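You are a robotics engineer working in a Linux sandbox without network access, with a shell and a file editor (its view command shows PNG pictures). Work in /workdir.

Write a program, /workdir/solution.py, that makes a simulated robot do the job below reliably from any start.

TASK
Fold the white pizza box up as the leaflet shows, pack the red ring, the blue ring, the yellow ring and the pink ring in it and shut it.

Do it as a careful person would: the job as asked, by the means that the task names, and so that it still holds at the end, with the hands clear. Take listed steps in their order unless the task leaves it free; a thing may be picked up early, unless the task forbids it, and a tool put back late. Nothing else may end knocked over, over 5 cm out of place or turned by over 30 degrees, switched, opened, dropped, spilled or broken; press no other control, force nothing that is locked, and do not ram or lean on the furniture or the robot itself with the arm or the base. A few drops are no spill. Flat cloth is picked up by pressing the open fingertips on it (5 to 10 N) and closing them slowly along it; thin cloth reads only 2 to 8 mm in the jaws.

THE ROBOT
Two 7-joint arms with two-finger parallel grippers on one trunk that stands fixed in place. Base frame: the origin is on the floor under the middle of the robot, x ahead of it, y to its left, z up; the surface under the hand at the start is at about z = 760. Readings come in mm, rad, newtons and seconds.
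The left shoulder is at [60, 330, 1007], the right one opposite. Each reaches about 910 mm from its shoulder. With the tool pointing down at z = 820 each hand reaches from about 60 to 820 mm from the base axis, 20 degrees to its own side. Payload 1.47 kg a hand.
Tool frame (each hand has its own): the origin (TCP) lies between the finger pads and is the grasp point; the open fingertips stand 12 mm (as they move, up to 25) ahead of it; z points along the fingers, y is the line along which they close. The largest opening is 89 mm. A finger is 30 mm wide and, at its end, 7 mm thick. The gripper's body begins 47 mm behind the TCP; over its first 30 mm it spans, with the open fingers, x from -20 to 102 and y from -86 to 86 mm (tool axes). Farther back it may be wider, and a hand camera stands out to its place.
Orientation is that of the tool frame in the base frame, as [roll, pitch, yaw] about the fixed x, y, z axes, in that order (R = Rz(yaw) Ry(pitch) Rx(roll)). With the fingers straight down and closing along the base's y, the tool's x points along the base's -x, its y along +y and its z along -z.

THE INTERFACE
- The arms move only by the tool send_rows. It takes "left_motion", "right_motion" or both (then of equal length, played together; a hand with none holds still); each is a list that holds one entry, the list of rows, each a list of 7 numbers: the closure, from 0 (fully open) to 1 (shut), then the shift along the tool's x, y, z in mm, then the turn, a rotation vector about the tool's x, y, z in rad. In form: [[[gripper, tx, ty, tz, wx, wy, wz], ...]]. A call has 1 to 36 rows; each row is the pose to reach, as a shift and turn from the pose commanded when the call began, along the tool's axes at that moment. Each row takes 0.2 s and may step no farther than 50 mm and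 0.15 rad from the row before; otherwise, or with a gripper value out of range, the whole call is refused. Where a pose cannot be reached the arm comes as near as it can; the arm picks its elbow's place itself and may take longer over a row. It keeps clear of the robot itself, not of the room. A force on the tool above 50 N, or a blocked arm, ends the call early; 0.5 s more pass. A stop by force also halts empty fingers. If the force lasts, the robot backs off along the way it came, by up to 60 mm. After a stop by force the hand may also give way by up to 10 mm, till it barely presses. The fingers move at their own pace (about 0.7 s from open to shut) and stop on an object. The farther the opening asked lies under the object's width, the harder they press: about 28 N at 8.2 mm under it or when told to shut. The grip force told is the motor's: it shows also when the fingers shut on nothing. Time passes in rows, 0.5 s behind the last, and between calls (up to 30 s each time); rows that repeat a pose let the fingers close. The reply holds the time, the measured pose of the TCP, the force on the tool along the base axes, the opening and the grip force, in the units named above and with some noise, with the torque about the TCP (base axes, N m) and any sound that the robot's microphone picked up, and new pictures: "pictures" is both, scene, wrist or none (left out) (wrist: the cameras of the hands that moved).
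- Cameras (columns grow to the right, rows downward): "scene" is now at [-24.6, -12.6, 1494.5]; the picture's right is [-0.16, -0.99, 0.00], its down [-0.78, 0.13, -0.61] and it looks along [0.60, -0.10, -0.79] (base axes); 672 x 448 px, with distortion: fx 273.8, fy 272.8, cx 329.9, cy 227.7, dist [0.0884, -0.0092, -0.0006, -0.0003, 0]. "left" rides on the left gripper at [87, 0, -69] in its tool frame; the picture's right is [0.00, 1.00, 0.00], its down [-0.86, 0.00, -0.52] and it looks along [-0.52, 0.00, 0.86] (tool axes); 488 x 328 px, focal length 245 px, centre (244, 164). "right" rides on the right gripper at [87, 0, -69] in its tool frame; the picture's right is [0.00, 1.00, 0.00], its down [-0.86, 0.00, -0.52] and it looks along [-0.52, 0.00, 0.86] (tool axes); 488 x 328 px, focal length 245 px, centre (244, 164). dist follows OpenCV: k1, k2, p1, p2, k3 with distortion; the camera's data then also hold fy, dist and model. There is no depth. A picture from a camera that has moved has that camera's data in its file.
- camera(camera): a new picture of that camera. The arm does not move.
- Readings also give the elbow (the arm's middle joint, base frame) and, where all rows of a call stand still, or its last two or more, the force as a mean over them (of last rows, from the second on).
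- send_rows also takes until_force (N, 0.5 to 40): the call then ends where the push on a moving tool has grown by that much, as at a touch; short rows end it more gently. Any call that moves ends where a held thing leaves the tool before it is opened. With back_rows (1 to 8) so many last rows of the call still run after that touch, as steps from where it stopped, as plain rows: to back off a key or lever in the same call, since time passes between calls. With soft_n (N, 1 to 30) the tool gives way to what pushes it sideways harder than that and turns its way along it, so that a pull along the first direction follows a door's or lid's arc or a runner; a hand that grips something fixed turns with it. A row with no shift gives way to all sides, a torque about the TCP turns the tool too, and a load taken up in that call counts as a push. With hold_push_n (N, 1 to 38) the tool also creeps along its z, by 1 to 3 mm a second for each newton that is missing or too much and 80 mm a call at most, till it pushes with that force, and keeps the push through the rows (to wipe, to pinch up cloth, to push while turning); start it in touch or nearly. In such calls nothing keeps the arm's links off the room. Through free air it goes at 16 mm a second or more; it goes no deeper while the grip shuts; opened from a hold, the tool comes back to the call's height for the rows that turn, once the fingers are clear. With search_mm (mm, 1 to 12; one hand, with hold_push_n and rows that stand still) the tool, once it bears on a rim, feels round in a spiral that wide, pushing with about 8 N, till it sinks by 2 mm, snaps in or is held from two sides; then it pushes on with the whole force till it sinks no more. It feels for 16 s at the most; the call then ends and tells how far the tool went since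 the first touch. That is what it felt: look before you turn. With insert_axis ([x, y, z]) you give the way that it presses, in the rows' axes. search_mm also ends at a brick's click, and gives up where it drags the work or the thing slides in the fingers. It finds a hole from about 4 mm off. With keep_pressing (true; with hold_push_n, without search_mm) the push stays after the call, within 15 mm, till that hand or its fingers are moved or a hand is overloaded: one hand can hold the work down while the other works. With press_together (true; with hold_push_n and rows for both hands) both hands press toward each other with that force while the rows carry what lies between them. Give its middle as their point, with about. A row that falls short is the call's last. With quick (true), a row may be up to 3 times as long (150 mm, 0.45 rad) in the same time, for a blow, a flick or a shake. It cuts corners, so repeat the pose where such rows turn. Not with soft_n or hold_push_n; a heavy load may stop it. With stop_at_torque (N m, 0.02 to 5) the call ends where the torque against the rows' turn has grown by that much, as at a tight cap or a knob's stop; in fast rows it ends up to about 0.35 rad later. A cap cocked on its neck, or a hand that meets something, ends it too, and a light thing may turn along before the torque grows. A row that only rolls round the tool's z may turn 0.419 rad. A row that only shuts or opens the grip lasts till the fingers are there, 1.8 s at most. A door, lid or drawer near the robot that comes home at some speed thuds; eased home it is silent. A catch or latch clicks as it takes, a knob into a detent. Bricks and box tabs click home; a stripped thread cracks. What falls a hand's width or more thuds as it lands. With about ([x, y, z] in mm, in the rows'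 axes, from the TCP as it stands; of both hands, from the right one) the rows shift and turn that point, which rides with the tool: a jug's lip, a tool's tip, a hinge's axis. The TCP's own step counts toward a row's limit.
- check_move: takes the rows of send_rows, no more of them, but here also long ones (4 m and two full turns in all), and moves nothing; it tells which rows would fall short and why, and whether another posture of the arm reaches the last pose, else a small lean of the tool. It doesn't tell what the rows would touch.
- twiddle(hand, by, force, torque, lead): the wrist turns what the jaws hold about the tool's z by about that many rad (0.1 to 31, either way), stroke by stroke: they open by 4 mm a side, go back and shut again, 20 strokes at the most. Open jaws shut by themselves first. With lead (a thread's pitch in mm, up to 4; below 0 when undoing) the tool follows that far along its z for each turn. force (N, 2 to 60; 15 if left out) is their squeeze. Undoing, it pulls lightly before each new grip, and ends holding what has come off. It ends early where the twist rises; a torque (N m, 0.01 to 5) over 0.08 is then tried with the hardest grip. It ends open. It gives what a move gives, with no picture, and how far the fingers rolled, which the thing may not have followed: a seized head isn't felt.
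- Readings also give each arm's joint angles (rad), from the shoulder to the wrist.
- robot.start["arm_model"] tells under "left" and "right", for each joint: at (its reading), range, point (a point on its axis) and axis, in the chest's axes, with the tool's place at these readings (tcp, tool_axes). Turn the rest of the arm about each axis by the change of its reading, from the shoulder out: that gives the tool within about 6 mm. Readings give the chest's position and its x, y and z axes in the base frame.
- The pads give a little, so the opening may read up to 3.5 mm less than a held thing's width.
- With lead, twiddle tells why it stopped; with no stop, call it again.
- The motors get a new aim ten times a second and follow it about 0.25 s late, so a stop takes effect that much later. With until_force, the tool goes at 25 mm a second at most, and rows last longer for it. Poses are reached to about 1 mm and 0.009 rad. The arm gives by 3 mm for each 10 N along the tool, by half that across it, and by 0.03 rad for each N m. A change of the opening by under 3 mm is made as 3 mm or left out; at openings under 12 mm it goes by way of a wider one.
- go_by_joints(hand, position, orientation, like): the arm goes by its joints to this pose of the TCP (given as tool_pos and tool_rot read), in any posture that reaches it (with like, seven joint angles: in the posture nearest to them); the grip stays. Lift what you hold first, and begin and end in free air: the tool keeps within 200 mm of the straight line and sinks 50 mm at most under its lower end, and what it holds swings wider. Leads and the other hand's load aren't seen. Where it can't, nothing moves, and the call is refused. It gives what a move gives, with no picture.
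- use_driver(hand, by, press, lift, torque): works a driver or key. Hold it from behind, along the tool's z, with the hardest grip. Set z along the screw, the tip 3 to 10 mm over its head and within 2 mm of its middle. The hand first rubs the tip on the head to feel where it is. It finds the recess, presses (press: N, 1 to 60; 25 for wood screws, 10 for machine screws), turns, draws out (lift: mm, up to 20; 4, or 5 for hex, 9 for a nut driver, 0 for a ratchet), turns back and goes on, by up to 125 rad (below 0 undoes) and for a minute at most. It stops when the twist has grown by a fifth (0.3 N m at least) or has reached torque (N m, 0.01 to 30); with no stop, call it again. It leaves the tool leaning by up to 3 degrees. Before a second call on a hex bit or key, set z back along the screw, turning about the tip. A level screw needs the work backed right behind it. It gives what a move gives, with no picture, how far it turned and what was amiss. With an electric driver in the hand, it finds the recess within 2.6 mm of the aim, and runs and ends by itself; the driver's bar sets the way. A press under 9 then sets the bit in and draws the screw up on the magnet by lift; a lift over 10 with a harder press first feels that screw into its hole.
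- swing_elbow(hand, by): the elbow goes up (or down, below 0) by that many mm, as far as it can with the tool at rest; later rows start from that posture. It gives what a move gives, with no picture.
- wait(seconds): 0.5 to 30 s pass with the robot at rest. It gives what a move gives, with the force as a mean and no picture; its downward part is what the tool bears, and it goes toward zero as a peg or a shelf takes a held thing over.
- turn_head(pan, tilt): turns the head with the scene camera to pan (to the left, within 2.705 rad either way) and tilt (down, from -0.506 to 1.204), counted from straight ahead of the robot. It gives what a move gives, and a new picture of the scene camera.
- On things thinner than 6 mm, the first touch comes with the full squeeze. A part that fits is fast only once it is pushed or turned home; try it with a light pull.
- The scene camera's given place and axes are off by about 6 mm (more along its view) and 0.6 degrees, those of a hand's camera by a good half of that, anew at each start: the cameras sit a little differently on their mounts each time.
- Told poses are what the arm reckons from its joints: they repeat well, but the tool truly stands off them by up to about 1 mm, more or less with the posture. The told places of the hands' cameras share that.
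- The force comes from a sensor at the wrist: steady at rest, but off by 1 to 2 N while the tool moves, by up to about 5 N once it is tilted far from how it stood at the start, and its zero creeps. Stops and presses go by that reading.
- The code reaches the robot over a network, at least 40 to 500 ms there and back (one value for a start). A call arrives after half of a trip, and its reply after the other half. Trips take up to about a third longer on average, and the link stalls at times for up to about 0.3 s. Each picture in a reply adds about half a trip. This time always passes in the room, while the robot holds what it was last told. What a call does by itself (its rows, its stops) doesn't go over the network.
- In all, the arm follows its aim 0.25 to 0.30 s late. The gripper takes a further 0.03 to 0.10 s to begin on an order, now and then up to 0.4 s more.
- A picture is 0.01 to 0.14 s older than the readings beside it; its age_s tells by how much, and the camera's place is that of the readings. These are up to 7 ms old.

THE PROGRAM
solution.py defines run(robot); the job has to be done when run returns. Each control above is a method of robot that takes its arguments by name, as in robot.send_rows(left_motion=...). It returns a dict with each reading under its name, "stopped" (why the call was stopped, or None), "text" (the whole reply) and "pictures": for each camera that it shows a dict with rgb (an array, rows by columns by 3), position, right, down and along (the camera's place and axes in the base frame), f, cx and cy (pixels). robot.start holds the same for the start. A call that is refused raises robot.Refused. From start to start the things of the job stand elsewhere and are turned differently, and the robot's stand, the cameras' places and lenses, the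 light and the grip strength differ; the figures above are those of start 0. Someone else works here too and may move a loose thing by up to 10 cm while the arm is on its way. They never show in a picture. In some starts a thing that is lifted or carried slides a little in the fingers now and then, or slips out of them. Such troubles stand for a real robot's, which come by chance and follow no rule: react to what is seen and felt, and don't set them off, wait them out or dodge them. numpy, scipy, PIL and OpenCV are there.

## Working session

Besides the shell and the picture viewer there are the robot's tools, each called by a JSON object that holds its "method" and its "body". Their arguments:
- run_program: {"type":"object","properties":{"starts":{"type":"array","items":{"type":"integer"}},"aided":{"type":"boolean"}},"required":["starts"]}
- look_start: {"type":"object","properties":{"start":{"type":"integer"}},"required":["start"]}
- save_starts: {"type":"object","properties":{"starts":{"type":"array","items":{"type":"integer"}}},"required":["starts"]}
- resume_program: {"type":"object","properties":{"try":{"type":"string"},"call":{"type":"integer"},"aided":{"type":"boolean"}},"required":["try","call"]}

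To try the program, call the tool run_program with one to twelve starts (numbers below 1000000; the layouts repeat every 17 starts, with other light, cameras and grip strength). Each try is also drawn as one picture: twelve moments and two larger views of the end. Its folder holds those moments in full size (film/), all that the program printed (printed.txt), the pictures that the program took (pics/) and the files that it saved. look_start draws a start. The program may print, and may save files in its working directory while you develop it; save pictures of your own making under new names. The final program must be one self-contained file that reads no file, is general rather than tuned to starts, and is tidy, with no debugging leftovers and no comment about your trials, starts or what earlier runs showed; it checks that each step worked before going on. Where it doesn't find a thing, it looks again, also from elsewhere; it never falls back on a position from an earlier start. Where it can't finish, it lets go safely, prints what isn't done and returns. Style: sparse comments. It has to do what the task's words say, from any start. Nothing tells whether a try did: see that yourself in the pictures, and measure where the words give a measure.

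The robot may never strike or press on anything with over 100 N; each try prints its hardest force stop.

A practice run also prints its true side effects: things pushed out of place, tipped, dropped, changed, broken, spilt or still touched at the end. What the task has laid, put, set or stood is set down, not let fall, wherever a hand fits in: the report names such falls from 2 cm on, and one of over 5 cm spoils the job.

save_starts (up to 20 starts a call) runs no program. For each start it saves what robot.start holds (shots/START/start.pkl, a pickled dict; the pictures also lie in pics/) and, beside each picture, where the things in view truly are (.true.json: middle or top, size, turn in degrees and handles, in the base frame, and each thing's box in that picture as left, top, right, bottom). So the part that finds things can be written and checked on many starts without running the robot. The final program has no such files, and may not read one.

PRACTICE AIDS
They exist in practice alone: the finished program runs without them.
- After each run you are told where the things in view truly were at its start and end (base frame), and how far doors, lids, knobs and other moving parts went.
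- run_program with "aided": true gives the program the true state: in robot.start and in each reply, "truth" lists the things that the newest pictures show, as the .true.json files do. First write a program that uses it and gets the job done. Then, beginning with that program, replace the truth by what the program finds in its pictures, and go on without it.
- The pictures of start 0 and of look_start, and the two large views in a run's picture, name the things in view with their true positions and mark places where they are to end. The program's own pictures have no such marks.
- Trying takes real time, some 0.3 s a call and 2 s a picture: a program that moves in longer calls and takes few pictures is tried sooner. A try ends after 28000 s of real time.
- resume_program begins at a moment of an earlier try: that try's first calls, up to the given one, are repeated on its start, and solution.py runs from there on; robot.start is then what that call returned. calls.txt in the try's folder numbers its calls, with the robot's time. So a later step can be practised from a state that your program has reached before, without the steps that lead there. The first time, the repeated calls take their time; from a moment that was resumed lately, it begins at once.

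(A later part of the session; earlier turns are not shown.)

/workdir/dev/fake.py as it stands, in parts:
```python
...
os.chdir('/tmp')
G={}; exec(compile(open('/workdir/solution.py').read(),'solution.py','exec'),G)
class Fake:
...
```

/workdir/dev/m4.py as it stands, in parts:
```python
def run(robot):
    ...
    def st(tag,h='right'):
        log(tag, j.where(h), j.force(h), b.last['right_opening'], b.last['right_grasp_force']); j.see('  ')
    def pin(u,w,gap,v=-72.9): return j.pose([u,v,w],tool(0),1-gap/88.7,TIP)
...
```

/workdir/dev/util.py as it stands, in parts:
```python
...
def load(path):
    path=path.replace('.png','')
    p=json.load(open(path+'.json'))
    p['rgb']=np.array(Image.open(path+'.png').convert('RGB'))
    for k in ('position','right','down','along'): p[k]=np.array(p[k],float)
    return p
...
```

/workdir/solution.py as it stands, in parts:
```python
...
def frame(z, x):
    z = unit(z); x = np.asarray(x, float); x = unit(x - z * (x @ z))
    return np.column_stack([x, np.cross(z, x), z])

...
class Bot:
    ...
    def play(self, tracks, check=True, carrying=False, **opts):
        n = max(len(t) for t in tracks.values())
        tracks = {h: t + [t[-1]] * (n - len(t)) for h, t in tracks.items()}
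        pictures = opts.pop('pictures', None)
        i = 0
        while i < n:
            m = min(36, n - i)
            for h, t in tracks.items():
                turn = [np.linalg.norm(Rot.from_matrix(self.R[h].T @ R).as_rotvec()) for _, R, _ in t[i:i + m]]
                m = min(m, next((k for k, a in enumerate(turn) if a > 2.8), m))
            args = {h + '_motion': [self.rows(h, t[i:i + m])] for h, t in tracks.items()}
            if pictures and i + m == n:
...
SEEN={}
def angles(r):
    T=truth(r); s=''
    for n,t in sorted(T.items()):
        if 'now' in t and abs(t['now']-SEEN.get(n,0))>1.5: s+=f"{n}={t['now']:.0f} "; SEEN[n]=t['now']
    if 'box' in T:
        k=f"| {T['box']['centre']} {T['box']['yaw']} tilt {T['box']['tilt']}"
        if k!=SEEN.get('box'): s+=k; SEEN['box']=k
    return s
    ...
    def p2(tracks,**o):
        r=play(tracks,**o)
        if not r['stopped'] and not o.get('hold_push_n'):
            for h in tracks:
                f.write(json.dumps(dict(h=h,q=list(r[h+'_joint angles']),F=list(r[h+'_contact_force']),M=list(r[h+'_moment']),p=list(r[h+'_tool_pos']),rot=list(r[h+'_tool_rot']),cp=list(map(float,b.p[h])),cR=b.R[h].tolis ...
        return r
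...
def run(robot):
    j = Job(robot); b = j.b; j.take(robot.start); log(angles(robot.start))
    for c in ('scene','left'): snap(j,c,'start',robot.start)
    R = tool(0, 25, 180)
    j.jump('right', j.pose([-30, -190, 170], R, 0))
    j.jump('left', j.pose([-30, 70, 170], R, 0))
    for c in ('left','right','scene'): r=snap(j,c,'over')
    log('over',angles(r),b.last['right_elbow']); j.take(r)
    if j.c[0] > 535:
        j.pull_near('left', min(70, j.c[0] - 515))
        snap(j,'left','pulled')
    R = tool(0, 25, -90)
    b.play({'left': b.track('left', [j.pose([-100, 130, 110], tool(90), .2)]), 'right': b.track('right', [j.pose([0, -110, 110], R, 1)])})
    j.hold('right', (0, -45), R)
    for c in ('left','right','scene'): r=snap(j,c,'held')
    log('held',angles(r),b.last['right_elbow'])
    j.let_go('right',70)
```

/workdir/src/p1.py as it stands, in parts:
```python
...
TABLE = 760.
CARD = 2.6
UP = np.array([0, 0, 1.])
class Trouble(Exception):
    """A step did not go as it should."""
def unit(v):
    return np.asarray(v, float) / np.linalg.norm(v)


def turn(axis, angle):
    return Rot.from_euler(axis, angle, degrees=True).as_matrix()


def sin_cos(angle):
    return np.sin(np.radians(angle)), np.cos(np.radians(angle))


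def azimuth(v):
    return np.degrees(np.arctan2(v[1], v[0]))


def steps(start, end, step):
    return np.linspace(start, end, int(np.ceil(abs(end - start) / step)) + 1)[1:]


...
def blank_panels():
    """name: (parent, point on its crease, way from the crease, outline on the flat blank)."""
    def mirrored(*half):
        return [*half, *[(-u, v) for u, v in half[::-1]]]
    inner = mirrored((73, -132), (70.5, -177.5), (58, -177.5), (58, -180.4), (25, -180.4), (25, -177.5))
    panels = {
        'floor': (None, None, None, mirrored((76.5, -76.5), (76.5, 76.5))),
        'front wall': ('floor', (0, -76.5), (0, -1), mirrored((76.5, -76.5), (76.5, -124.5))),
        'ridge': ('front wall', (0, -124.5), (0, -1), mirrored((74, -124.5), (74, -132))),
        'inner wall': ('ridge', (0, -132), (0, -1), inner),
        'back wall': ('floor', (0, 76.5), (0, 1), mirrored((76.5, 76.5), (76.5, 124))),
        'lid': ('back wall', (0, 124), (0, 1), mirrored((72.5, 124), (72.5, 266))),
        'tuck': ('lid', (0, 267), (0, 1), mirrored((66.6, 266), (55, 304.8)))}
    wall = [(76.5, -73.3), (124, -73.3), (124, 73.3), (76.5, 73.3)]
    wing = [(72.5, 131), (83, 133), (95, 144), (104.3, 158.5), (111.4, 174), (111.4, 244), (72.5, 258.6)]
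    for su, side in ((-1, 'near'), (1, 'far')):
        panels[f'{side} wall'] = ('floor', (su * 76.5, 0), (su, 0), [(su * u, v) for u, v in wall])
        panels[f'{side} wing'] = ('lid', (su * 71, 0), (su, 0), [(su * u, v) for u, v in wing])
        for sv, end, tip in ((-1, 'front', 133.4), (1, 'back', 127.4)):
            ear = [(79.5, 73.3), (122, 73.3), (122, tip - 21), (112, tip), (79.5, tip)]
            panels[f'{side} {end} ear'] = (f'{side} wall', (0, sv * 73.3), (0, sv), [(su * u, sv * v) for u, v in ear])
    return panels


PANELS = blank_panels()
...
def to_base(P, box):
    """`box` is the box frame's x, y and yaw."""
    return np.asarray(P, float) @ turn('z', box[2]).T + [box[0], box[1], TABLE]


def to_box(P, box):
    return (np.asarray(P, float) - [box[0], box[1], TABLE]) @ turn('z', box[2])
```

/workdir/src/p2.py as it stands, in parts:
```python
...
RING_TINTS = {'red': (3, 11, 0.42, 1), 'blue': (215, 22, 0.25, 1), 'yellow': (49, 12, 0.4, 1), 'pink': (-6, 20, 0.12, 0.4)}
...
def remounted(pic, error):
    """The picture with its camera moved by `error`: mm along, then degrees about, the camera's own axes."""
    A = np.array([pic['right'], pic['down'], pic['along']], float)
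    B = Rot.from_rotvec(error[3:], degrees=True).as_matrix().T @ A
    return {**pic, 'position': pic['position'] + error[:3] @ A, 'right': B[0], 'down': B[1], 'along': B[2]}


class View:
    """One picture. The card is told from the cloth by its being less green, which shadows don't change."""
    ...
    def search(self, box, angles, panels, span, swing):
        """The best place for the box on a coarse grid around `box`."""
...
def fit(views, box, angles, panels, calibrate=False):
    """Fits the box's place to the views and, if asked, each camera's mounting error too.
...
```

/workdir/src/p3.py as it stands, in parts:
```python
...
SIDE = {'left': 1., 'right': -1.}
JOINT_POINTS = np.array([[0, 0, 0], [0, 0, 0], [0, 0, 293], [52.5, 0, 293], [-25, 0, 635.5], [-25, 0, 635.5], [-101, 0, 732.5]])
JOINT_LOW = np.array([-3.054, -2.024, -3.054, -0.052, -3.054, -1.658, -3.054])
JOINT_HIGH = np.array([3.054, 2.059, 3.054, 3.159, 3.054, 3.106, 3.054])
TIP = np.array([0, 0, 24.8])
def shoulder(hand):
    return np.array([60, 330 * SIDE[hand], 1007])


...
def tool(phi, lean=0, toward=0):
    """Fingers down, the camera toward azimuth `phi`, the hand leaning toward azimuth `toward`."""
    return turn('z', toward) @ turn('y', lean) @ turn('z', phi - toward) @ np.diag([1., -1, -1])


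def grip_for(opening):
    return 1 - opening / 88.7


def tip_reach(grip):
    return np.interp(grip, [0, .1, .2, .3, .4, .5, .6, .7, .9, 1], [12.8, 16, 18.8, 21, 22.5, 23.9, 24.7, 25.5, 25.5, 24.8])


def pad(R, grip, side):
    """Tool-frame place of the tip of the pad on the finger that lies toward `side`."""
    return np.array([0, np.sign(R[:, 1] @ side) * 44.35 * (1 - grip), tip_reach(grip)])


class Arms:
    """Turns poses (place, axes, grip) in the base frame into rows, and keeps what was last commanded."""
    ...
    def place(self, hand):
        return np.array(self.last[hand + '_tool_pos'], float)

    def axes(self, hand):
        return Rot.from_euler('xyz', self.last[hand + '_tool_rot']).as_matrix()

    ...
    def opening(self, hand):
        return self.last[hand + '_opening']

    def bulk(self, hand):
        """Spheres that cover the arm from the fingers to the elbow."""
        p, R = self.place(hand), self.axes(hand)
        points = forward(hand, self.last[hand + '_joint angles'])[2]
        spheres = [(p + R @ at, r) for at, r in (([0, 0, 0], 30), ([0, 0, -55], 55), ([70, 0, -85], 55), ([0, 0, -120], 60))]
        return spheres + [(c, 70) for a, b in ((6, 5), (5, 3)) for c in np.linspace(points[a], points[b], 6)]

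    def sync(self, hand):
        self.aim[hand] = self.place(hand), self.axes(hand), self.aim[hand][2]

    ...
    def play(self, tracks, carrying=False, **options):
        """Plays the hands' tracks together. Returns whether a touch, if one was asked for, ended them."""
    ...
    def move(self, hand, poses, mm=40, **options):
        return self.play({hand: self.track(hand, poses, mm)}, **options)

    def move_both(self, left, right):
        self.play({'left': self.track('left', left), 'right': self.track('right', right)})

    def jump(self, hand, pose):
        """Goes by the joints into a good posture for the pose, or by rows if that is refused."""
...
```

```bash
cd /workdir/src && cat > p4.py <<'E'

# ---- The job ----

FRONT = ['front wall', 'ridge', 'inner wall']
BACK = ['back wall', 'lid']
WINGS = ['near wing', 'far wing']
WALLS = ['near wall', 'far wall']
ABOVE = tool(0, 25, 180)
RING_SPOTS = [(30, 30), (-30, 30), (30, -26), (-30, -26)]


class Job:
    def __init__(self, robot):
        self.robot, self.arms = robot, Arms(robot)
        self.box, self.angles, self.mounts, self.pressing = np.array([550., 55, 0]), {}, {}, {}
        self.anchors = list(PANELS)

    # Poses and readings in the box frame.

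    def pose(self, at, R, grip, point=None):
        """The pose that brings the tool's `point` (else the fingertips) to `at`."""
        point = [0, 0, tip_reach(grip)] if point is None else point
        return to_base(np.asarray(at, float) - R @ point, self.box), turn('z', self.box[2]) @ R, grip

    def where(self, hand, point=TIP):
        return to_box(self.arms.place(hand) + self.arms.axes(hand) @ point, self.box)

    def force(self, hand):
        return self.arms.force(hand) @ turn('z', self.box[2])

    def rise(self, hand, w):
        self.arms.move(hand, [(self.arms.aim[hand][0] + UP * max(0, w - self.where(hand)[2]), None, None)])

    def touch(self, hand, pose, force=2):
        if not self.arms.move(hand, [pose], 1.5, until_force=force):
            raise Trouble('no surface was felt where one was expected')

    # Looking.

    def view(self, camera, reply=None):
        pic = (reply or self.arms.call('camera', camera=camera))['pictures'][camera]
        blockers = [sphere for hand in SIDE if hand != camera for sphere in self.arms.bulk(hand)]
        return View(camera, remounted(pic, self.mounts.get(camera, np.zeros(6))), blockers)

    def locate(self, hand):
        """Finds the box again from where the hand is, else from higher up. Returns the view."""
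        for _ in range(3):
            view = self.view(hand)
            for span in (0, 20, 120):
                guess = view.search(self.box, self.angles, self.anchors, span, span / 5) if span else self.box
                box, _, sure = fit([view], guess, self.angles, self.anchors)
                if sure:
                    self.box = box
                    return view
            self.rise(hand, self.where(hand)[2] + 45)
        raise Trouble('the box is not to be seen')

    def look(self, hand, v):
        self.arms.move(hand, [self.pose([0, v, 110], tool(90 * SIDE[hand]), 1)])
        return self.locate(hand)

    def stands(self, view, name, least):
        """Whether the crease is folded to `least` or more."""
        return True

    def find_blank(self):
        arms, start = self.arms, self.robot.start
        self.box = self.view('scene', start).search(self.box, {}, PANELS, 160, 12)
        first = self.view('left', start)
        for span in (24, 160, 160):
            arms.jump('left', self.pose([0, 130, 170], tool(90), 0))
            views = [self.view('left')]
            arms.jump('right', self.pose([-30, -190, 170], ABOVE, 0))
            arms.move('left', [self.pose([-30, 70, 170], ABOVE, 0)])
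            views += [self.view('right'), self.view('left')]
            self.box = views[-1].search(self.box, {}, PANELS, span, span / 8)
            for chosen in ([*views, first], views):
                box, mounts, sure = fit(chosen, self.box, {}, PANELS, calibrate=True)
                log('calibration', box, mounts, sure, INFO['hits'], INFO['seen'])  #D
                if sure:
                    self.box, self.mounts = box, mounts
                    return
        raise Trouble('the flat box is not to be seen')

    # Holding the box down.

    def hold(self, hand, at, R, push=30, slant=0.5):
        """Pins the box with the shut fingers. The slant toward the shoulder offsets the arm's own skid."""
        u, v, w = at
        self.arms.move(hand, [self.pose([u, v, 75], R, 1), self.pose([u, v, w + 10], R, 1)])
        self.touch(hand, self.pose([u, v, w - 8], R, 1), 3)
        if abs(self.where(hand)[2] - w) > 8:
            raise Trouble('the holding finger came down on something else')
        p, R, _ = self.arms.aim[hand]
        self.pressing[hand] = unit(slant * unit((shoulder(hand) - p) * [1, 1, 0]) - UP)
        self.arms.move(hand, [(p, R, 1)] * 8, hold_push_n=push, keep_pressing=True, insert_axis=(R.T @ self.pressing[hand]).tolist())
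        log('hold', self.where(hand), self.force(hand))  #D

    def let_go(self, hand, w=80):
        if hand in self.pressing:
            back = self.arms.aim[hand][0] - 48 * self.pressing.pop(hand)
            self.arms.move(hand, [(back, None, None)] * 2, 10)
            self.arms.sync(hand)
        self.rise(hand, w)

    # Folding. Card springs back by about 40 %, so each crease is folded well past its angle and kept there a while.

    def pull_near(self, by):
        """Draws the blank toward the robot by its far edge, with both fingers of the left hand."""
        point = np.array([-15.3, 0, tip_reach(0.3)])

        def at(u, w):
            return self.pose([u, 36, w], tool(0, 12, 180), 0.3, point)

        self.arms.move('left', [at(135, 60), at(135, 7)])
        self.touch('left', at(135, -8))
        table = self.where('left', point)[2]
        self.arms.move('left', [at(128, table), at(124 - by, table)], 6)
        self.arms.move('left', [at(130 - by, table + 3), at(130 - by, 70)])
        self.box[:2] = to_base([-by, 0, 0], self.box)[:2]

    def lift_flap(self, hand, hinge, out, length, phi, push, grip=0.2, first=27, bow=0, bent=False):
        """Presses a pad against a flat flap's edge and carries the edge up to `first` by friction.

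        The first stroke only creases the flap, so that the next finds its edge well up on the pad.
        Returns the pad's pose by radius and height, and by the flap's angle."""
        arms, out = self.arms, np.array([*out, 0.])
        R = tool(phi, 3.5 if grip < 0.3 else 5.5, azimuth(out))
        point = pad(R, grip, out)

        def at(r, w):
            return self.pose(np.array([*hinge, w]) + out * r, R, grip, point)

        def arc(a):
            s, c = sin_cos(a)
            if a > 90:
                return at((length - bow - 12) * c + 1.3 * s, 1.3 + (length - bow - 12) * s - 1.3 * c)
            bite = (depth + 2 * min(a / 24, 1)) * np.interp(a, [50, 80], [1, 0])
            r = length - bow * min(a / 24, 1)
            below = np.interp(a, [50, 85], [0.15 * length, 12]) if creased else 0
            return at((r - bite) * c + 1.3 * s, table - sink * bite / (depth + 2) + max(0, (r - 0.3 * bite) * s - below))

        arms.move(hand, [at(length + 6, 65), at(length + 6, 5)])
        self.touch(hand, at(length + 6, -8))
        table, free = self.where(hand, point)[2], None
        depth, sink, creased = push / 1.6, 1.5, bent
        for _ in range(5):
            arms.move(hand, [at(length + 4, table - 0.5), arc(0)], 3)
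            log('in', table, self.where(hand, point), self.force(hand))  #D
            if not creased:
                depth += np.clip((push - self.force(hand) @ out) / 1.6, -3, 4)
                sink += np.clip((3.5 - self.force(hand)[2]) / 2, -1, 2.5)
            arms.move(hand, [arc(0)] * 2 + [arc(a) for a in steps(0, first, 3.5)])
            log('up', depth, sink, self.where(hand, point), self.force(hand))  #D
            held = self.force(hand) @ out > 2
            if bent or (held and creased):
                return at, arc
            creased = creased or held
            top, edge = length * np.array(sin_cos(first))
            arms.move(hand, [at(edge - 2, 0.8 * top), at(length, 0.5 * top), at(length + 6, 0.4 * top), at(length + 6, table + 1)], 6)
        raise Trouble('a flap would not lift')

    def fold_flap(self, name, hinge, length, over, least, view_from, phi=90, grip=0.2, dwell=8):
        arms = self.arms
        for attempt in range(3):
            at, arc = self.lift_flap('left', hinge, PANELS[name][2], length, phi, 9, grip, bent=attempt == 1)
            arms.move('left', [arc(a) for a in [*steps(27, 60, 5), *steps(60, over, 8)]])
            log('over', self.force('left'))  #D
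            if dwell:
                arms.call('wait', seconds=dwell)
            arms.move('left', [arc(a) for a in steps(over, 70 if dwell else 40, 12)] + [at(0.4 * length + 8 if dwell else length + 4, 65)])
            self.angles[name] = least + 10
            self.anchors = [p for p in self.anchors if name not in (p, PANELS[p][0])]
            if self.stands(self.look('left', view_from), name, least):
                return
        raise Trouble(f'the {name} would not stay up')

    def fold_ears(self, hand, sv):
        """Sweeps the shut fingers round behind each ear, sinking as they go so that the wall stays up."""
        def behind(su, a, w):
            s, c = sin_cos(a)
            along, normal = np.array([-su * s, sv * c, 0]), np.array([su * c, sv * s, 0])
            R = tool(90 * sv, 12 * max(0, -c) + 3 * max(0, s), azimuth(normal))
            corner = TIP + [-15.3, -np.sign(su * R[0, 1]) * 5.5 * np.clip(c / 0.3, -1, 1), 0]
            return self.pose(np.array([su * 76.5, sv * 73.3, w]) + 44 * along + 1.3 * normal, R, 1, corner)

        todo = {f'{side} {"back" if sv > 0 else "front"} ear': su for side, su in (('far', 1), ('near', -1))}
        for _ in range(3):
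            for name, su in todo.items():
                self.arms.move(hand, [behind(su, -40, 70), behind(su, -40, 30)])
                self.arms.move(hand, [behind(su, a, np.interp(a, [60, 152], [30, 11])) for a in steps(-40, 152, 11)])
                self.arms.call('wait', seconds=4)
                self.arms.move(hand, [behind(su, a, 11) for a in steps(152, 70, 15)] + [behind(su, 70, 75)])
                self.angles[name] = 88
            view = self.look(hand, 130 * sv)
            todo = {name: su for name, su in todo.items() if not self.stands(view, name, 70)}
            if not todo:
                return
        raise Trouble(f'the {" and the ".join(todo)} would not stay in')

    def fold_sides(self):
        if self.box[0] > 535:
            self.pull_near(min(70, self.box[0] - 515))
        R = tool(0, 25, -90)
        self.arms.move_both([self.pose([0, 130, 110], tool(90), 1)], [self.pose([0, -110, 110], R, 1)])
        self.locate('left')
        self.hold('right', (0, -45, CARD), R)
        self.locate('left')
        self.fold_flap('near wall', (-76.5, 40), 47.7, 157, 75, 130)
        self.fold_flap('far wall', (76.5, 40), 47.7, 162, 75, 130)

    def fold_corners(self):
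        self.fold_ears('left', 1)
        self.let_go('right')
        R = tool(0, 30, 90)
        self.arms.move_both([self.pose([0, 100, 90], R, 1)], [self.pose([0, -130, 110], tool(-90), 1)])
        self.hold('left', (0, 25, CARD), R)
        self.anchors = FRONT
        self.locate('right')
        self.fold_ears('right', -1)

    def crease_front(self):
        at, arc = self.lift_flap('right', (0, -76.5), (0, -1), 101, 0, 7, first=33, bow=2)
        self.arms.move('right', [arc(a) for a in steps(33, 90, 5)])
        self.arms.move('right', [at(101 * c + 1.3, 101 * s - 13.7) for s, c in map(sin_cos, steps(90, 35, 10))] + [at(95, 120)])
        peek(self, 'creased')  #D

    def roll_front(self):
        """One finger rolls the inner wall over the ears; the other comes to rest outside the front wall."""
        def pinch(v, w, lean, gap):
            R = tool(0, lean, -90)
            return self.pose([30, v, w], R, grip_for(gap), pad(R, grip_for(gap), [0, 1, 0]))

        def raising(a):
            s, c = sin_cos(a)
            return pinch(-83.5 - 80 * c, 1.3 + 80 * s, np.interp(a, [35, 70], [15, 35]), 50)

        def rolling(a):
            s, c = sin_cos(a)
            hinge = [np.interp(a, [0, 45, 90, 135, 180], k) for k in ([-76.5, -73.6, -71.5, -70.5, -69.5], [56.8, 56.2, 55, 53.5, 52])]
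            v, w = hinge + np.interp(a, [90, 180], [26, 32]) * np.array([s, c]) + 1.3 * np.array([-c, s])
            v -= np.interp(a, [20, 70], [6, 0])
            lean = np.interp(a, [90, 135, 160, 180], [35, 20, 8, 0])
            return pinch(v, w, lean, min(52, (v + 77.8) / sin_cos(lean)[1]) if a > 60 else 50)

        self.arms.move('right', [pinch(-180, 110, 10, 50), pinch(-180, 48, 15, 50)])
        self.arms.move('right', [raising(a) for a in steps(35, 90, 8)])
        for start, end in ((0, 60), (60, 100), (100, 135), (135, 160), (160, 180)):
            self.arms.move('right', [rolling(a) for a in steps(start, end, 6)])
            log('roll', end, self.force('right'), self.arms.opening('right'))  #D
        self.arms.move('right', [pinch(-69.3, 20, 0, 7)] * 3)
        log('pinch', self.where('right'), self.force('right'), self.arms.opening('right'), self.arms.last['right_grasp_force'])  #D
        peek(self, 'rolled')  #D

    def press_ridge(self):
        """Presses on the rolled wall until its tabs click into the floor."""
        def at(v, w):
            return self.pose([-42, v, w], tool(90, 28, 150), 1)

        self.arms.move('left', [at(-20, 75), at(-71, 68)])
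        for w in (54, 48, 42, 36, 30, 25):
            if self.arms.clicks < 2:
                self.arms.move('left', [at(-71, w)], 2)
                log('press', self.where('left'), self.force('left'), self.arms.clicks)  #D
        self.arms.move('left', [at(-71, 80)], 15)

    def lock_front(self):
        self.crease_front()
        self.roll_front()
        self.let_go('left', 75)
        self.press_ridge()
        self.arms.move('right', [(None, None, 0.5)] * 3)
        self.arms.move('left', [self.pose([0, 260, 110], tool(90), 1)])
        self.rise('right', 80)
        if not self.arms.clicks:
            raise Trouble('the tabs did not click home')
        self.angles.update({'front wall': 90, 'ridge': 80, 'inner wall': 100, 'near wall': 89, 'far wall': 89})

    def fold_lid_flaps(self):
        R = tool(0, 19, -100)
        self.anchors = [*BACK, *WINGS, 'tuck']
        self.locate('left')
        self.arms.move('right', [self.pose([0, 100, 90], R, 1)])
        self.hold('right', (0, 140, CARD), R)
        self.locate('left')
        self.fold_flap('near wing', (-70.5, 222), 40.5, 147, 76, 260)
        self.fold_flap('far wing', (70.5, 222), 40.5, 152, 76, 260)
        self.anchors += WINGS
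        self.fold_flap('tuck', (20, 267), 38, 110, 35, 260, phi=0, grip=0.5, dwell=0)
        self.let_go('right')

    def behind_lid(self, a):
        """The shut fingers on the outer face of the lid, which stands at `a` from the table."""
        s, c = sin_cos(a)
        hinge, r = ([76.5, 1.3], 170) if a <= 90 else ([76.5, 49], np.interp(a, [90, 130], [122, 95]))
        v, w = hinge + r * np.array([c, s]) + 1.3 * np.array([s, -c])
        return self.on_lid(a, v, w)

    def on_lid(self, a, v, w):
        R = tool(0, np.interp(a, [90, 170], [45, 30]), 90)
        return self.pose([0, v, w], R, 1, TIP + [0, np.interp(a, [120, 150], [-5.5, 5.5]) * np.sign(R[1, 1]), 0])

    def raise_lid(self):
        """Lifts the lid by a wing, far enough for a finger to get under it and stand the back wall up."""
        arms = self.arms

        def by_wing(a, grip, back=0):
            R = turn('x', a + 8 * min(1, a / 15)) @ tool(90, 35, 90)
            return self.pose(turn('x', a) @ [-71.5, 135, 15] + [0, 76.5, 1.3], R, grip, [0, 0, 25 + back])

        self.hold('right', (20, 5, CARD), tool(0, 22, -90))
        for _ in range(3):
            arms.move('left', [self.pose([-71.5, 250, 90], tool(90, 35, 90), 0.6), by_wing(0, 0.6, 35), by_wing(0, 0.6)])
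            arms.move('left', [by_wing(0, 1)] * 4)
            arms.move('left', [by_wing(a, 1) for a in steps(0, 52, 5)])
            held = arms.opening('left') > 1.5
            log('raised', arms.opening('left'), self.force('left'))  #D
            arms.call('wait', seconds=2)
            arms.move('left', [by_wing(a, 1) for a in steps(52, 27, 6)])
            arms.move('left', [by_wing(27, 0.6)] * 3 + [by_wing(27, 0.6, 50)])
            if held:
                break
            self.look('left', 260)
        else:
            raise Trouble('the wing would not be gripped')
        peek(self, 'lid lifted')  #D
        arms.move('left', [self.pose([-40, 300, 150], tool(45, 30, 90), 1), self.pose([0, 310, 70], tool(0, 45, 90), 1),
                           self.pose([0, 290, 25], tool(0, 45, 90), 1), self.behind_lid(7)])
        arms.move('left', [self.behind_lid(a) for a in steps(7, 90, 5)])
        arms.call('wait', seconds=3)
        arms.move('left', [self.behind_lid(a) for a in steps(90, 20, 8)])
        self.let_go('right')
        self.angles['back wall'] = 38
        self.anchors = [*WALLS, 'front wall', 'ridge']
        if not self.stands(self.look_into_box(), 'back wall', 20):
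            raise Trouble('the lid stayed down')

    # Packing.

    def look_into_box(self):
        self.rise('right', 80)
        self.arms.move('right', [self.pose([-30, -10, 130], ABOVE, 1)])
        return self.locate('right')

    def packed_rings(self):
        view = self.look_into_box()
        found = {colour: view.ring(colour, self.box, 60) for colour in RING_TINTS}
        places = {colour: to_box(p, self.box)[:2] for colour, p in found.items() if p is not None}
        log('in box', places)  #D
        return {colour: p for colour, p in places.items() if np.abs(p).max() < 62}

    def find_ring(self, colour, rings):
        """Looks over the table from one place after another, noting in `rings` every ring that shows."""
        for u, v in ((-30, -290), (-130, -290), (60, -250), (-150, -60), (60, -60)):
            self.rise('right', 80)
            self.arms.move('right', [self.pose([u, v, 190], ABOVE, 1)])
            view = self.view('right')
            found = {c: view.ring(c, to_base([0, -150, 0], self.box), 330) for c in RING_TINTS}
            rings.update({c: p for c, p in found.items() if p is not None})
            if colour in rings:
                return
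        raise Trouble(f'the {colour} ring is not to be seen')

    def pick(self, colour, rings):
        """Grips the ring where it is now seen. Returns whether that worked."""
        arms, ring, R = self.arms, rings.pop(colour), tool(0)
        over = lambda w: (ring + UP * w, R, 0.3)
        self.rise('right', 80)
        for w in (110, 45):
            arms.move('right', [over(w)])
            view = self.view('right')
            seen = view.ring(colour, ring, 110)
            log(colour, w, seen, INFO['ring'], arms.last['right_elbow'])  #D
            if seen is None:
                return False
            if np.linalg.norm(seen[:2] - ring[:2]) > 15:
                rings[colour] = seen
                return False
            ring = seen
        arms.move('right', [over(45), over(25)], 20)
        self.touch('right', over(-15))
        floor = arms.place('right')[2] + 0 - tip_reach(0.3)
        grasp = arms.aim['right'][0] + UP * 6
        arms.move('right', [(grasp, None, None)] * 2 + [(None, None, grip_for(31))] * 3)
        log('grip', floor, arms.opening('right'), arms.last['right_grasp_force'])  #D
        return floor < TABLE + 18 and arms.opening('right') > 36

    def put(self, spot):
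        arms = self.arms
        over = lambda w: self.pose([*spot, w], tool(-45), grip_for(31))
        lifted = arms.aim['right'][0] + UP * (68 - self.where('right')[2])
        arms.move('right', [(lifted, None, None), over(68), over(14)], 30, carrying=True)
        if arms.opening('right') < 36:
            raise Trouble('a ring slipped from the fingers')
        arms.move('right', [over(-2)], 2, carrying=True, until_force=2)
        log('set', self.where('right'), self.force('right'), arms.opening('right'))  #D
        arms.move('right', [(None, None, grip_for(50))] * 2 + [(arms.aim['right'][0] + UP * 80, None, None)])

    def pack(self):
        rings, packed = {}, {}
        for _ in range(16):
            colour = next((c for c in RING_TINTS if c not in packed), None)
            if colour is None:
                packed = self.packed_rings()
                if len(packed) == len(RING_TINTS):
                    return
                continue
            if colour not in rings:
                self.find_ring(colour, rings)
            try:
                if self.pick(colour, rings):
                    spot = max(RING_SPOTS, key=lambda s: min([50, *(np.linalg.norm(p - s) for p in packed.values())]))
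                    self.put(spot)
                    packed[colour] = np.array(spot)
                    continue
            except Trouble as trouble:
                log('TROUBLE', trouble)  #D
                packed = self.packed_rings()
            self.arms.move('right', [(None, None, 0.3)] * 2)
        raise Trouble('not all rings could be packed')

    # Shutting.

    def shut_lid(self):
        """The left hand brings the lid down while the right one turns the tuck in behind the front wall."""
        arms = self.arms

        def face(v, w):
            return self.pose([0, v, w], tool(-90), 1, TIP - [15.3, 0, 0])

        def down(a, lever):
            s, c = sin_cos(a)
            return self.on_lid(a, 76.5 - lever + 1.3 * s, 49 - lever * s / c - 1.3 * c)

        self.hold('right', (0, -70, 50), tool(0, 24, -90), push=22, slant=0.3)
        arms.move('left', [self.behind_lid(a) for a in [*steps(20, 90, 6), *steps(90, 130, 4)]])
        peek(self, '130')  #D
        self.let_go('right', 70)
        arms.move('right', [face(-115, 90)])
        arms.move('left', [down(a, 61) for a in steps(130, 153, 3)])
        self.angles.update({'back wall': 90, 'lid': 60})
        before = self.box
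        self.locate('right')
        lever = 61 + to_box([*self.box[:2], 0], before)[1]
        log('lever', lever, self.force('left'))  #D
        arms.move('right', [face(-90, 88), face(-82, 78), face(-74, 68), face(-66, 60), face(-58, 55)], 3)
        arms.move('left', [down(a, lever) for a in steps(150, 165, 1.5)])
        log('165', self.force('left'), self.force('right'))  #D
        peek(self, '165', 'right')  #D
        arms.play({'left': [down(a, lever) for a in np.linspace(166, 173, 6)], 'right': [face(v, 55) for v in np.linspace(-58, -61, 6)]})
        log('173', self.force('left'), self.force('right'))  #D
        peek(self, '173', 'right')  #D
        arms.move('right', [face(-78, 57)], 4)
        arms.move('left', [down(a, lever) for a in steps(173, 185, 2)])
        log('185', self.force('left'), self.where('left'))  #D
        arms.move('right', [face(-115, 90)])
        arms.move('left', [(arms.aim['left'][0] + step, None, None) for step in ([0, 8, 5], [0, 20, 60])], 8)
        arms.move('left', [self.pose([0, 200, 160], tool(0, 20, 90), 1)])
        self.angles.update({'back wall': 88, 'lid': 93, 'tuck': 85})
        peek(self, 'shut', 'right')  #D
        if not self.stands(self.look_into_box(), 'lid', 85):
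            raise Trouble('the lid sprang open')

    def clear_hands(self):
        for hand in SIDE:
            self.let_go(hand, 200)


def run(robot):
    job = Job(robot)
    todo = [('find the blank', job.find_blank), ('fold the side walls', job.fold_sides), ('fold the ears', job.fold_corners),
            ('lock the front wall', job.lock_front), ('fold the wings and the tuck', job.fold_lid_flaps),
            ('raise the lid', job.raise_lid), ('pack the rings', job.pack), ('shut the lid', job.shut_lid)]
    todo = resume(job, todo)  #D
    try:
        while todo:
            log('==', todo[0][0], job.arms.last['t'], NCALL[0])  #D
            todo[0][1]()
            todo.pop(0)
    except (Trouble, robot.Refused) as trouble:
        print(f'Gave up: {trouble}. Not done: {", ".join(name for name, _ in todo)}.')
        log('GAVE UP', trouble)  #D
    job.clear_hands()
    peek(job, 'end')  #D
E
cat > dbg.py <<'E'

# ======== development only ========
import pickle, traceback
INFO = {}; NCALL = [0]; SEEN = {}; TRUTH = {}
LOG = open('log.txt', 'w')
np.set_printoptions(suppress=True, linewidth=200)
def _r(x):
    if isinstance(x, dict): return {k: _r(v) for k, v in x.items()}
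    return np.round(x, 1).tolist() if isinstance(x, (np.ndarray, float)) else x
def log(*a): print(*[_r(x) for x in a], file=LOG, flush=True)
NAMES = {'left side': 'near wall', 'right side': 'far wall', 'wall top': 'ridge', 'lid flap': 'tuck', 'left lid wing': 'near wing', 'right lid wing': 'far wing', '': 'box'}
def truth(r):
    T = {}
    for t in r.get('truth') or []:
        n = t['name'].replace('white pizza box', '').strip()
        T[NAMES.get(n, n.replace('left', 'near').replace('right', 'far'))] = t
    return T
PIV = {'front wall': (0, -76.4), 'back wall': (0, 76.6), 'near wall': (-76.5, 0), 'far wall': (76.5, 0)}
def true_box(T, box):
    pts = [(PIV[k], T[k]['pivot'][:2]) for k in PIV if k in T] + ([((0, 0), T['box']['centre'][:2])] if 'box' in T else [])
    ax = [np.degrees(np.arctan(T[k]['axis'][1] / T[k]['axis'][0])) for k in ('front wall', 'back wall', 'lid', 'ridge', 'inner wall', 'tuck') if k in T]
    if not pts or not ax: return None
    return least_squares(lambda q: np.concatenate([*[to_base([*a, 0], q)[:2] - b for a, b in pts], [(q[2] - ax[0]) * 2]]), box).x
def changes(T):
    s = ''
    for n, t in sorted(T.items()):
        if 'now' in t and abs(t['now'] - SEEN.get(n, 0)) > 1.5: s += f"{n}={t['now']:.0f} "; SEEN[n] = t['now']
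    return s
_call = Arms.call
def call(self, name, **args):
    r = _call(self, name, **args); NCALL[0] += 1
    n = [l for l in r['text'].split('\n') if l and not l.startswith(('t:', 'left_', 'right_', 'chest', 'head', 'left joints', 'right joints', 'stops so')) and 'as much as was asked' not in l]
    if n and name != 'camera': log('   note', NCALL[0], [x[:110] for x in n])
    if 'right_elbow' in r and r['right_elbow'][1] < SEEN.get('elbow', -372): SEEN['elbow'] = r['right_elbow'][1] - 4; log('   ELBOW', NCALL[0], r['right_elbow'])
    return r
Arms.call = call
_view = Job.view
def view(self, camera, reply=None):
    reply = reply or self.arms.call('camera', camera=camera)
    v = _view(self, camera, reply); v.T = truth(reply); TRUTH.update(v.T); self.dbg_view = v
    who = [f.name for f in traceback.extract_stack()[:-1] if f.name not in ('view', 'locate', 'run', 'look')]
    pickle.dump(dict(tag=SEEN.pop('tag', who[-1]), cam=camera, pic=v.pic, blockers=v.blockers, T=v.T, all=dict(TRUTH), box=self.box.copy(), angles=dict(self.angles), anchors=list(self.anchors), call=NCALL[0]), open('snaps.pkl', 'ab'))
    return v
Job.view = view
def peek(job, tag, cam='scene'):
    if not job.robot.start.get('truth'): return
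    SEEN['tag'] = tag
    v = job.view(cam); t = true_box(v.T, job.box)
    log('  ', tag, changes(v.T), None if t is None else t - job.box, {k[0]: to_box(x['centre'], job.box).round().tolist() for k, x in v.T.items() if k.endswith('ring')} if tag == 'end' else '')
_locate = Job.locate
def locate(self, hand):
    if CHEAT:
        v = self.view(hand)
        box, _, sure = fit([v], self.box, self.angles, self.anchors)
    else:
        v = _locate(self, hand); box, sure = self.box, True
    t = true_box(v.T, box)
    log('  loc', hand[0], sure, INFO['hits'][0], INFO['seen'][0], INFO['sigma'], 'err', None if t is None else box - t, 'at', box, changes(v.T))
    self.box = box if t is None or not CHEAT or (sure and np.abs(box - t).max() < 2.5) else t
    return v
Job.locate = locate
_stands = Job.stands
def stands(self, v, name, least):
    if CHEAT: return TRUTH[name]['now'] >= least
    ok = _stands(self, v, name, least); log('   stands', name, INFO.get('angle'), ok, TRUTH.get(name, {}).get('now'))
    return ok
Job.stands = stands
def resume(job, todo): return todo
CHEAT = True
E
cat > mk.sh <<'E'
#!/bin/sh
# mk.sh [extra.py] -> dev build;  mk.sh final -> tidy build
cd /workdir
if [ "$1" = final ]; then cat src/p1.py src/p2.py src/p3.py src/p4.py | grep -v '#D$' > solution.py
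else cat src/p1.py src/p2.py src/p3.py src/p4.py src/dbg.py ${1:+src/$1} > solution.py; fi
python3 -c "import ast;ast.parse(open('solution.py').read())"
E
chmod +x mk.sh; ./mk.sh; cd /workdir; python3 - <<'E'
import pickle
st=pickle.load(open('/workdir/shots/0/start.pkl','rb')); print(list(st)); print(st['text'][:300])
E
grep -h "heard" runs/021*/calls.txt | head -3; tail -3 runs/021*/calls.txt
```

```text
['stopped', 'text', 't', 'left_tool_pos', 'left_tool_rot', 'left_contact_force', 'left_moment', 'left_opening', 'left_grasp_force', 'left_joint angles', 'left_elbow', 'right_tool_pos', 'right_tool_rot', 'right_contact_force', 'right_moment', 'right_opening', 'right_grasp_force', 'right_joint angles', 'right_elbow', 'chest position', 'chest axes', 'head pan, tilt', 'pictures', 'arm_model']
t: 0.0
left_tool_pos: [383.6, 75.8, 1111.5]
left_tool_rot: [3.14, 0.0, 3.14]
left_contact_force: [0.0, 0.0, 0.0]
left_moment: [0.0, 0.0, 0.0]
left_opening: 88.7
left_grasp_force: 0.0
left_joint angles: [0.812, -0.218, -0.126, 1.854, -0.028, 1.504, -2.452]
left_elbow: [55.9, 342.9, 1304.0]
right_tool
124 248.8 s send_rows
125 250.2 s wait
126 250.6 s camera
```

```bash
cd /workdir/src && python3 - <<'E'
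s=open('p4.py').read()
a=s.index("    def pick(self"); b=s.index("    # Shutting.")
s=s[:a]+'''    def grasp_axes(self, ring, others):
        """The way to turn the hand so that its fingers come down clear of the other rings and the box."""
        rim = [to_base([k * 78, t, 0][::1] if along else [t, k * 78, 0], self.box)
               for along in (0, 1) for k in (-1, 1) for t in range(-78, 79, 13)]
        obstacles = np.array([*rim, *others])[:, :2]

        def room(R):
            return min(42, *(np.linalg.norm(obstacles - ring[:2] - k * R[:2, 1], axis=1).min() for k in (-38, 38)))

        return max((tool(phi) for phi in (0, -45, 45, -90)), key=room)

    def holds_ring(self):
        return self.arms.opening('right') > 35 and self.arms.last['right_grasp_force'] > 5

    def pick(self, colour, rings):
        """Grips the ring where it is now seen. Returns whether that worked."""
        arms, ring, R = self.arms, rings.pop(colour), tool(0)
        self.rise('right', 80)
        for height in (110, 45):
            arms.move('right', [(ring + UP * height, R, 0.3)])
            seen = self.rings_in(self.view('right'), ring, 130)
            log(colour, height, seen.get(colour), TRUTH.get(colour + ' ring', {}).get('centre'))  #D
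            rings.update(seen)
            if colour not in seen or np.linalg.norm((seen[colour] - ring)[:2]) > 15:
                return False
            ring = rings.pop(colour)
            R = self.grasp_axes(ring, rings.values())
        arms.move('right', [(ring + UP * height, R, 0.3) for height in (45, 36)], 20)
        self.touch('right', (ring - UP * 12, R, 0.3))
        if self.where('right')[2] > 16:
            return False
        arms.move('right', [(arms.aim['right'][0] + UP * 6, None, None)] * 2 + [(None, None, grip_for(31))] * 3)
        log('grip', self.where('right'), arms.opening('right'), arms.last['right_grasp_force'])  #D
        return self.holds_ring()

    def carry(self, spot):
        arms = self.arms
        lifted = arms.aim['right'][0] + UP * (68 - self.where('right')[2]), None, None
        arms.move('right', [lifted, *(self.pose([*spot, w], tool(-45), grip_for(31)) for w in (68, 16))], 30, carrying=True)
        if not self.holds_ring():
            raise Trouble('a ring slipped from the fingers')

    def set_down(self):
        """Lowers a held ring until it rests, and leaves it there."""
        arms = self.arms
        if self.holds_ring():
            arms.move('right', [(arms.aim['right'][0] - UP * (self.where('right')[2] + 3), None, None)], 2, until_force=2)
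            log('set', self.where('right'), self.force('right'), arms.opening('right'))  #D
            arms.move('right', [(None, None, grip_for(50))] * 2)
        self.rise('right', 80)

    def pack(self):
        rings, packed = {}, {}
        for _ in range(20):
            colour = next((c for c in RING_TINTS if c not in packed), None)
            if colour is None:
                packed = self.packed_rings()
                if len(packed) == len(RING_TINTS):
                    return
                continue
            if colour not in rings:
                self.find_ring(colour, rings)
            try:
                if self.pick(colour, rings):
                    spot = max(RING_SPOTS, key=lambda s: min([50, *(np.linalg.norm(p - s) for p in packed.values())]))
                    self.carry(spot)
                    packed[colour] = np.array(spot)
                self.set_down()
            except Trouble as trouble:
                log('TROUBLE', trouble)  #D
                self.set_down()
                packed = self.packed_rings()
        raise Trouble('not all rings could be packed')

'''+s[b:]
s=s.replace("[k * 78, t, 0][::1] if along","[k * 78, t, 0] if along")
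s=s.replace('''        view = self.look_into_box()
        found = {colour: view.ring(colour, self.box, 60) for colour in RING_TINTS}
        places = {colour: to_box(p, self.box)[:2] for colour, p in found.items() if p is not None}
''','''        places = {colour: to_box(p, self.box)[:2] for colour, p in self.rings_in(self.look_into_box(), self.box, 60).items()}
''')
s=s.replace('''            view = self.view('right')
            found = {c: view.ring(c, to_base([0, -150, 0], self.box), 330) for c in RING_TINTS}
            rings.update({c: p for c, p in found.items() if p is not None})
''','''            rings.update(self.rings_in(self.view('right'), to_base([0, -150, 0], self.box), 330))
''')
s=s.replace('''    def packed_rings(self):''','''    def rings_in(self, view, around, span):
        found = {colour: view.ring(colour, around, span) for colour in RING_TINTS}
        return {colour: p for colour, p in found.items() if p is not None}

    def packed_rings(self):''')
s=s.replace('''            rings.update(seen)
            if colour not in seen or''','''            rings.pop(colour, None)
            rings.update(seen)
            if colour not in seen or''').replace("rings.pop(colour), tool(0)","rings[colour], tool(0)")
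s=s.replace('''        def face(v, w):
            return self.pose([0, v, w], tool(-90), 1, TIP - [15.3, 0, 0])''','''        def face(v, w, lean=0):
            return self.pose([0, v, w], tool(-90, lean, -90), 1, TIP - [15.3, 0, 0])''')
a=s.index("        arms.move('right', [face(-90, 88)"); b=s.index("        arms.move('left', [down(a, lever) for a in steps(173, 185")
s=s[:a]+'''        arms.move('left', [down(153, lever)], 3)
        arms.move('right', [face(-92, 90), face(-82, 78), face(-74, 68), face(-66, 62, 5), face(-58, 58, 10)], 3)
        peek(self, 'pushed', 'right')  #D
        arms.move('left', [down(a, lever) for a in steps(153, 167, 1.5)])
        log('167', self.force('left'), self.force('right'))  #D
        peek(self, '167', 'right')  #D
        arms.play({'left': [down(a, lever) for a in np.linspace(168, 173, 6)],
                   'right': [face(v, 58, 10) for v in np.linspace(-59, -65, 6)]})
        log('173', self.force('left'), self.force('right'))  #D
        peek(self, '173', 'right')  #D
        arms.move('right', [face(-78, 60, 10)], 4)
'''+s[b:]
s=s.replace("self.arms.move('right', [pinch(-69.3, 20, 0, 7)] * 3)","self.arms.move('right', [pinch(-67, 12, 0, 12)] + [pinch(-69.3, 12, 0, 7)] * 3, 3)")
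s=s.replace('''    def clear_hands(self):
''','''    def clear_hands(self):
        self.set_down()
''')
s=s.replace("table, free = self.where(hand, point)[2], None","table = self.where(hand, point)[2]")
s=s.replace("top, edge = length * np.array(sin_cos(first))","top, edge = length * np.array(sin_cos(first))")
open('p4.py','w').write(s)
E
./mk.sh; cat > /workdir/dev/fake2.py <<'E'
# offline dry run of src build: python3 dev/fake2.py x y yaw ...
import sys,pickle,os,traceback
import numpy as np
from scipy.spatial.transform import Rotation as Rot
os.chdir('/tmp')
G={}; exec(compile(open('/workdir/solution.py').read(),'solution.py','exec'),G)
ST=pickle.load(open('/workdir/shots/0/start.pkl','rb'))
class Fake:
    class Refused(Exception): pass
    def __init__(s,x,y,yaw):
        s.q={h:np.array(ST[h+'_joint angles']) for h in ('left','right')}
        s.p={};s.R={};s.g={'left':0,'right':0};s.t=0;s.box=np.array((x,y,yaw));s.n=0;s.told=0
        for h in s.q: s.p[h],s.R[h]=G['forward'](h,s.q[h])[:2]
        s.start=s.reply()
    def reply(s,stopped=None):
        r=dict(t=s.t,stopped=stopped,text='heard: click, click' if 'press_ridge' in s.who() and s.p['left'][2]<825 else '',pictures=ST['pictures'])
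        for h in s.q:
            o=88.7*(1-s.g[h]); o=41 if abs(o-31)<.1 else max(o,3)
            r.update({h+'_tool_pos':s.p[h].copy(),h+'_tool_rot':Rot.from_matrix(s.R[h]).as_euler('xyz'),h+'_contact_force':s.F(h),h+'_moment':np.zeros(3),h+'_opening':o,h+'_grasp_force':25*(o==41),h+'_joint angles':s.q[h].tolist()})
        return r
    def F(s,h):
        for f,_ in traceback.walk_stack(None):
            if f.f_code.co_name=='lift_flap' and 'out' in f.f_locals: return 8*np.array(f.f_locals['out'])+[0,0,3]
        return np.zeros(3)
    def who(s): return '>'.join(f.name+':'+str(f.lineno) for f in traceback.extract_stack() if f.filename=='solution.py' and f.name not in('play','call','move','run'))
    def send_rows(s,until_force=None,**k):
        s.n+=1; stopped=None; s.t+=0.7
        for h in s.q:
            if h+'_motion' not in k: continue
            rows=np.array(k[h+'_motion'][0]); assert 0<len(rows)<=36
            p0,R0=s.p[h],s.R[h]; worst=[9,9,0,0]; prev=np.zeros(7)
            for r in rows:
                assert np.linalg.norm(r[1:4]-prev[1:4])<=50 and 0<=r[0]<=1,(r,s.who())
                assert np.linalg.norm((Rot.from_rotvec(prev[4:]).inv()*Rot.from_rotvec(r[4:])).as_rotvec())<=0.15,s.who(); prev=r
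                p,R=p0+R0@r[1:4],R0@Rot.from_rotvec(r[4:]).as_matrix()
                s.p[h],s.R[h],s.g[h]=p,R,r[0]
                q=G['inverse'](h,p,R,s.q[h])
                if q is None: worst[2]+=1
                else:
                    s.q[h]=q; worst[0]=min(worst[0],q[3]); worst[1]=min(worst[1],np.minimum(q-G['JOINT_LOW'],G['JOINT_HIGH']-q).min()); worst[3]=min(worst[3],G['forward'](h,q)[2][3][1])
                floor=810 if 'shut_lid' in s.who() else 772 if 'pick' in s.who() else 761
                if until_force and p[2]+R[2,2]*G['tip_reach'](r[0])<floor: stopped='touch';break
            if (worst[2] or worst[0]<0.95 or worst[1]<0.3 or worst[3]<-370) and s.told<8: s.told+=1; print(s.n,h,s.who(),np.round(worst,2),np.round(s.q[h],2))
        s.t+=0.2*len(rows)
        return s.reply(stopped)
    def go_by_joints(s,hand,position,orientation,like):
        s.p[hand],s.R[hand],s.q[hand]=np.array(position),Rot.from_euler('xyz',orientation).as_matrix(),np.array(like); s.t+=4; return s.reply()
    def camera(s,camera): return s.reply()
    def wait(s,seconds): s.t+=seconds+.2; return s.reply()
J=G['Job']
J.locate=lambda s,h: None
J.stands=lambda *a: True
G['View'].search=lambda s,*a: f.box.copy()
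def fit(v,b,*a,**k): G['INFO'].update(hits=0,seen=0); return b,{},True
G['fit']=fit
RP={'red':[700,-300,788.],'blue':[400,-380,788.],'yellow':[340,-200,788.],'pink':[520,-150,788.]}
G['View'].ring=lambda s,c,a,sp: np.array([*a[:2],777.]) if sp==60 else np.array(RP[c])
J.look_into_box=(lambda o: lambda s: (o(s),s.view('right'))[1])(J.look_into_box)
a=[float(x) for x in sys.argv[1:]]
for i in range(0,len(a),3):
    print('==',a[i:i+3]); f=Fake(*a[i:i+3]); G['run'](f); print('time',round(f.t),'calls',f.n)
E
cd /workdir && python3 dev/fake2.py 600 0 5 495 106 -5 535 0 -5
```

```text
== [600.0, 0.0, 5.0]
133 right pack:853>pick:808 [   1.31    0.23    0.   -378.68] [ 2.82 -0.72 -2.59  1.31 -0.38  1.21  0.25]
134 right pack:853>pick:808 [   1.36    0.23    0.   -380.5 ] [ 2.82 -0.79 -2.62  1.39 -0.41  1.07  0.27]
135 right pack:853>pick:817 [   1.39    0.23    0.   -380.99] [ 2.82 -0.8  -2.62  1.4  -0.42  1.05  0.28]
136 right pack:853>pick:818>touch:460 [   1.4     0.22    0.   -382.35] [ 2.83 -0.85 -2.64  1.41 -0.44  1.    0.29]
137 right pack:853>pick:821 [   1.41    0.22    0.   -382.14] [ 2.83 -0.84 -2.64  1.41 -0.44  1.01  0.29]
138 right pack:855>carry:828 [   1.37    0.      7.   -380.92] [ 3.05 -0.63 -2.56  1.62 -0.39  1.02  1.02]
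139 right pack:857>set_down:836 [9 9 8 0] [ 3.05 -0.63 -2.56  1.62 -0.39  1.02  1.02]
140 right pack:857>set_down:838 [9 9 2 0] [ 3.05 -0.63 -2.56  1.62 -0.39  1.02  1.02]
time 504 calls 195
== [495.0, 106.0, -5.0]
69 left lock_front:696>press_ridge:688 [2.57 0.27 0.   0.  ] [ 0.27  0.11  0.24  2.57 -0.8  -0.03  2.79]
70 left lock_front:696>press_ridge:688 [2.55 0.17 0.   0.  ] [ 0.34  0.14  0.15  2.55 -0.9  -0.05  2.88]
127 right pack:851>find_ring:783 [   2.04    0.56    0.   -418.82] [ 0.85 -0.52 -0.35  2.6  -0.62  0.75  1.  ]
128 right pack:853>pick:806>rise:457 [   2.6     0.56    0.   -418.82] [ 0.85 -0.52 -0.35  2.6  -0.62  0.75  1.  ]
129 right pack:853>pick:808 [   1.31    0.65    0.   -400.18] [ 0.49  0.76 -0.68  1.31  0.48  1.24 -0.2 ]
139 right pack:853>pick:808 [   1.43    0.62    0.   -503.4 ] [ 1.01 -0.72 -1.08  2.54 -0.71  1.11  0.43]
140 right pack:853>pick:808 [   2.59    0.54    0.   -498.7 ] [ 1.12 -0.6  -1.3   2.62 -0.79  0.88  0.44]
141 right pack:853>pick:817 [   2.62    0.53    0.   -491.34] [ 1.15 -0.58 -1.34  2.63 -0.8   0.84  0.45]
time 496 calls 191
== [535.0, 0.0, -5.0]
127 right pack:851>find_ring:783 [   2.25    0.54    0.   -389.3 ] [ 0.48 -0.5  -0.33  2.62 -0.45  0.61  0.56]
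128 right pack:853>pick:806>rise:457 [   2.62    0.54    0.   -389.3 ] [ 0.48 -0.5  -0.33  2.62 -0.45  0.61  0.56]
129 right pack:853>pick:808 [   1.31    0.67    0.   -373.91] [ 0.38  0.71 -0.5   1.31  0.34  1.2  -0.13]
139 right pack:853>pick:808 [   1.65    0.59    0.   -446.51] [ 0.8  -0.54 -0.9   2.56 -0.5   0.99  0.26]
140 right pack:853>pick:808 [   2.61    0.51    0.   -436.87] [ 0.89 -0.36 -1.08  2.65 -0.49  0.73  0.22]
141 right pack:853>pick:817 [   2.65    0.5     0.   -421.68] [ 0.92 -0.33 -1.11  2.66 -0.47  0.69  0.2 ]
142 right pack:853>pick:818>touch:460 [   2.66    0.47    0.   -414.88] [ 1.08 -0.18 -1.28  2.69 -0.34  0.53  0.1 ]
143 right pack:853>pick:821 [   2.68    0.47    0.   -393.29] [ 1.03 -0.21 -1.23  2.68 -0.38  0.56  0.13]
time 493 calls 191
```

```bash
cd /workdir && python3 - <<'E'
s=open('src/p4.py').read()
s=s.replace("tool(90, 28, 150)","tool(78, 28, 150)")
s=s.replace("for u, v in ((-30, -290), (-130, -290), (60, -250), (-150, -60), (60, -60)):","for u, v in ((30, -280), (-80, -260), (110, -220), (-120, -60), (110, -60)):").replace("[self.pose([u, v, 190], ABOVE, 1)]","[self.pose([u, v, 190], tool(0, 12, 180), 1)]")
open('src/p4.py','w').write(s)
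E
src/mk.sh
```

```text
(no output)
```

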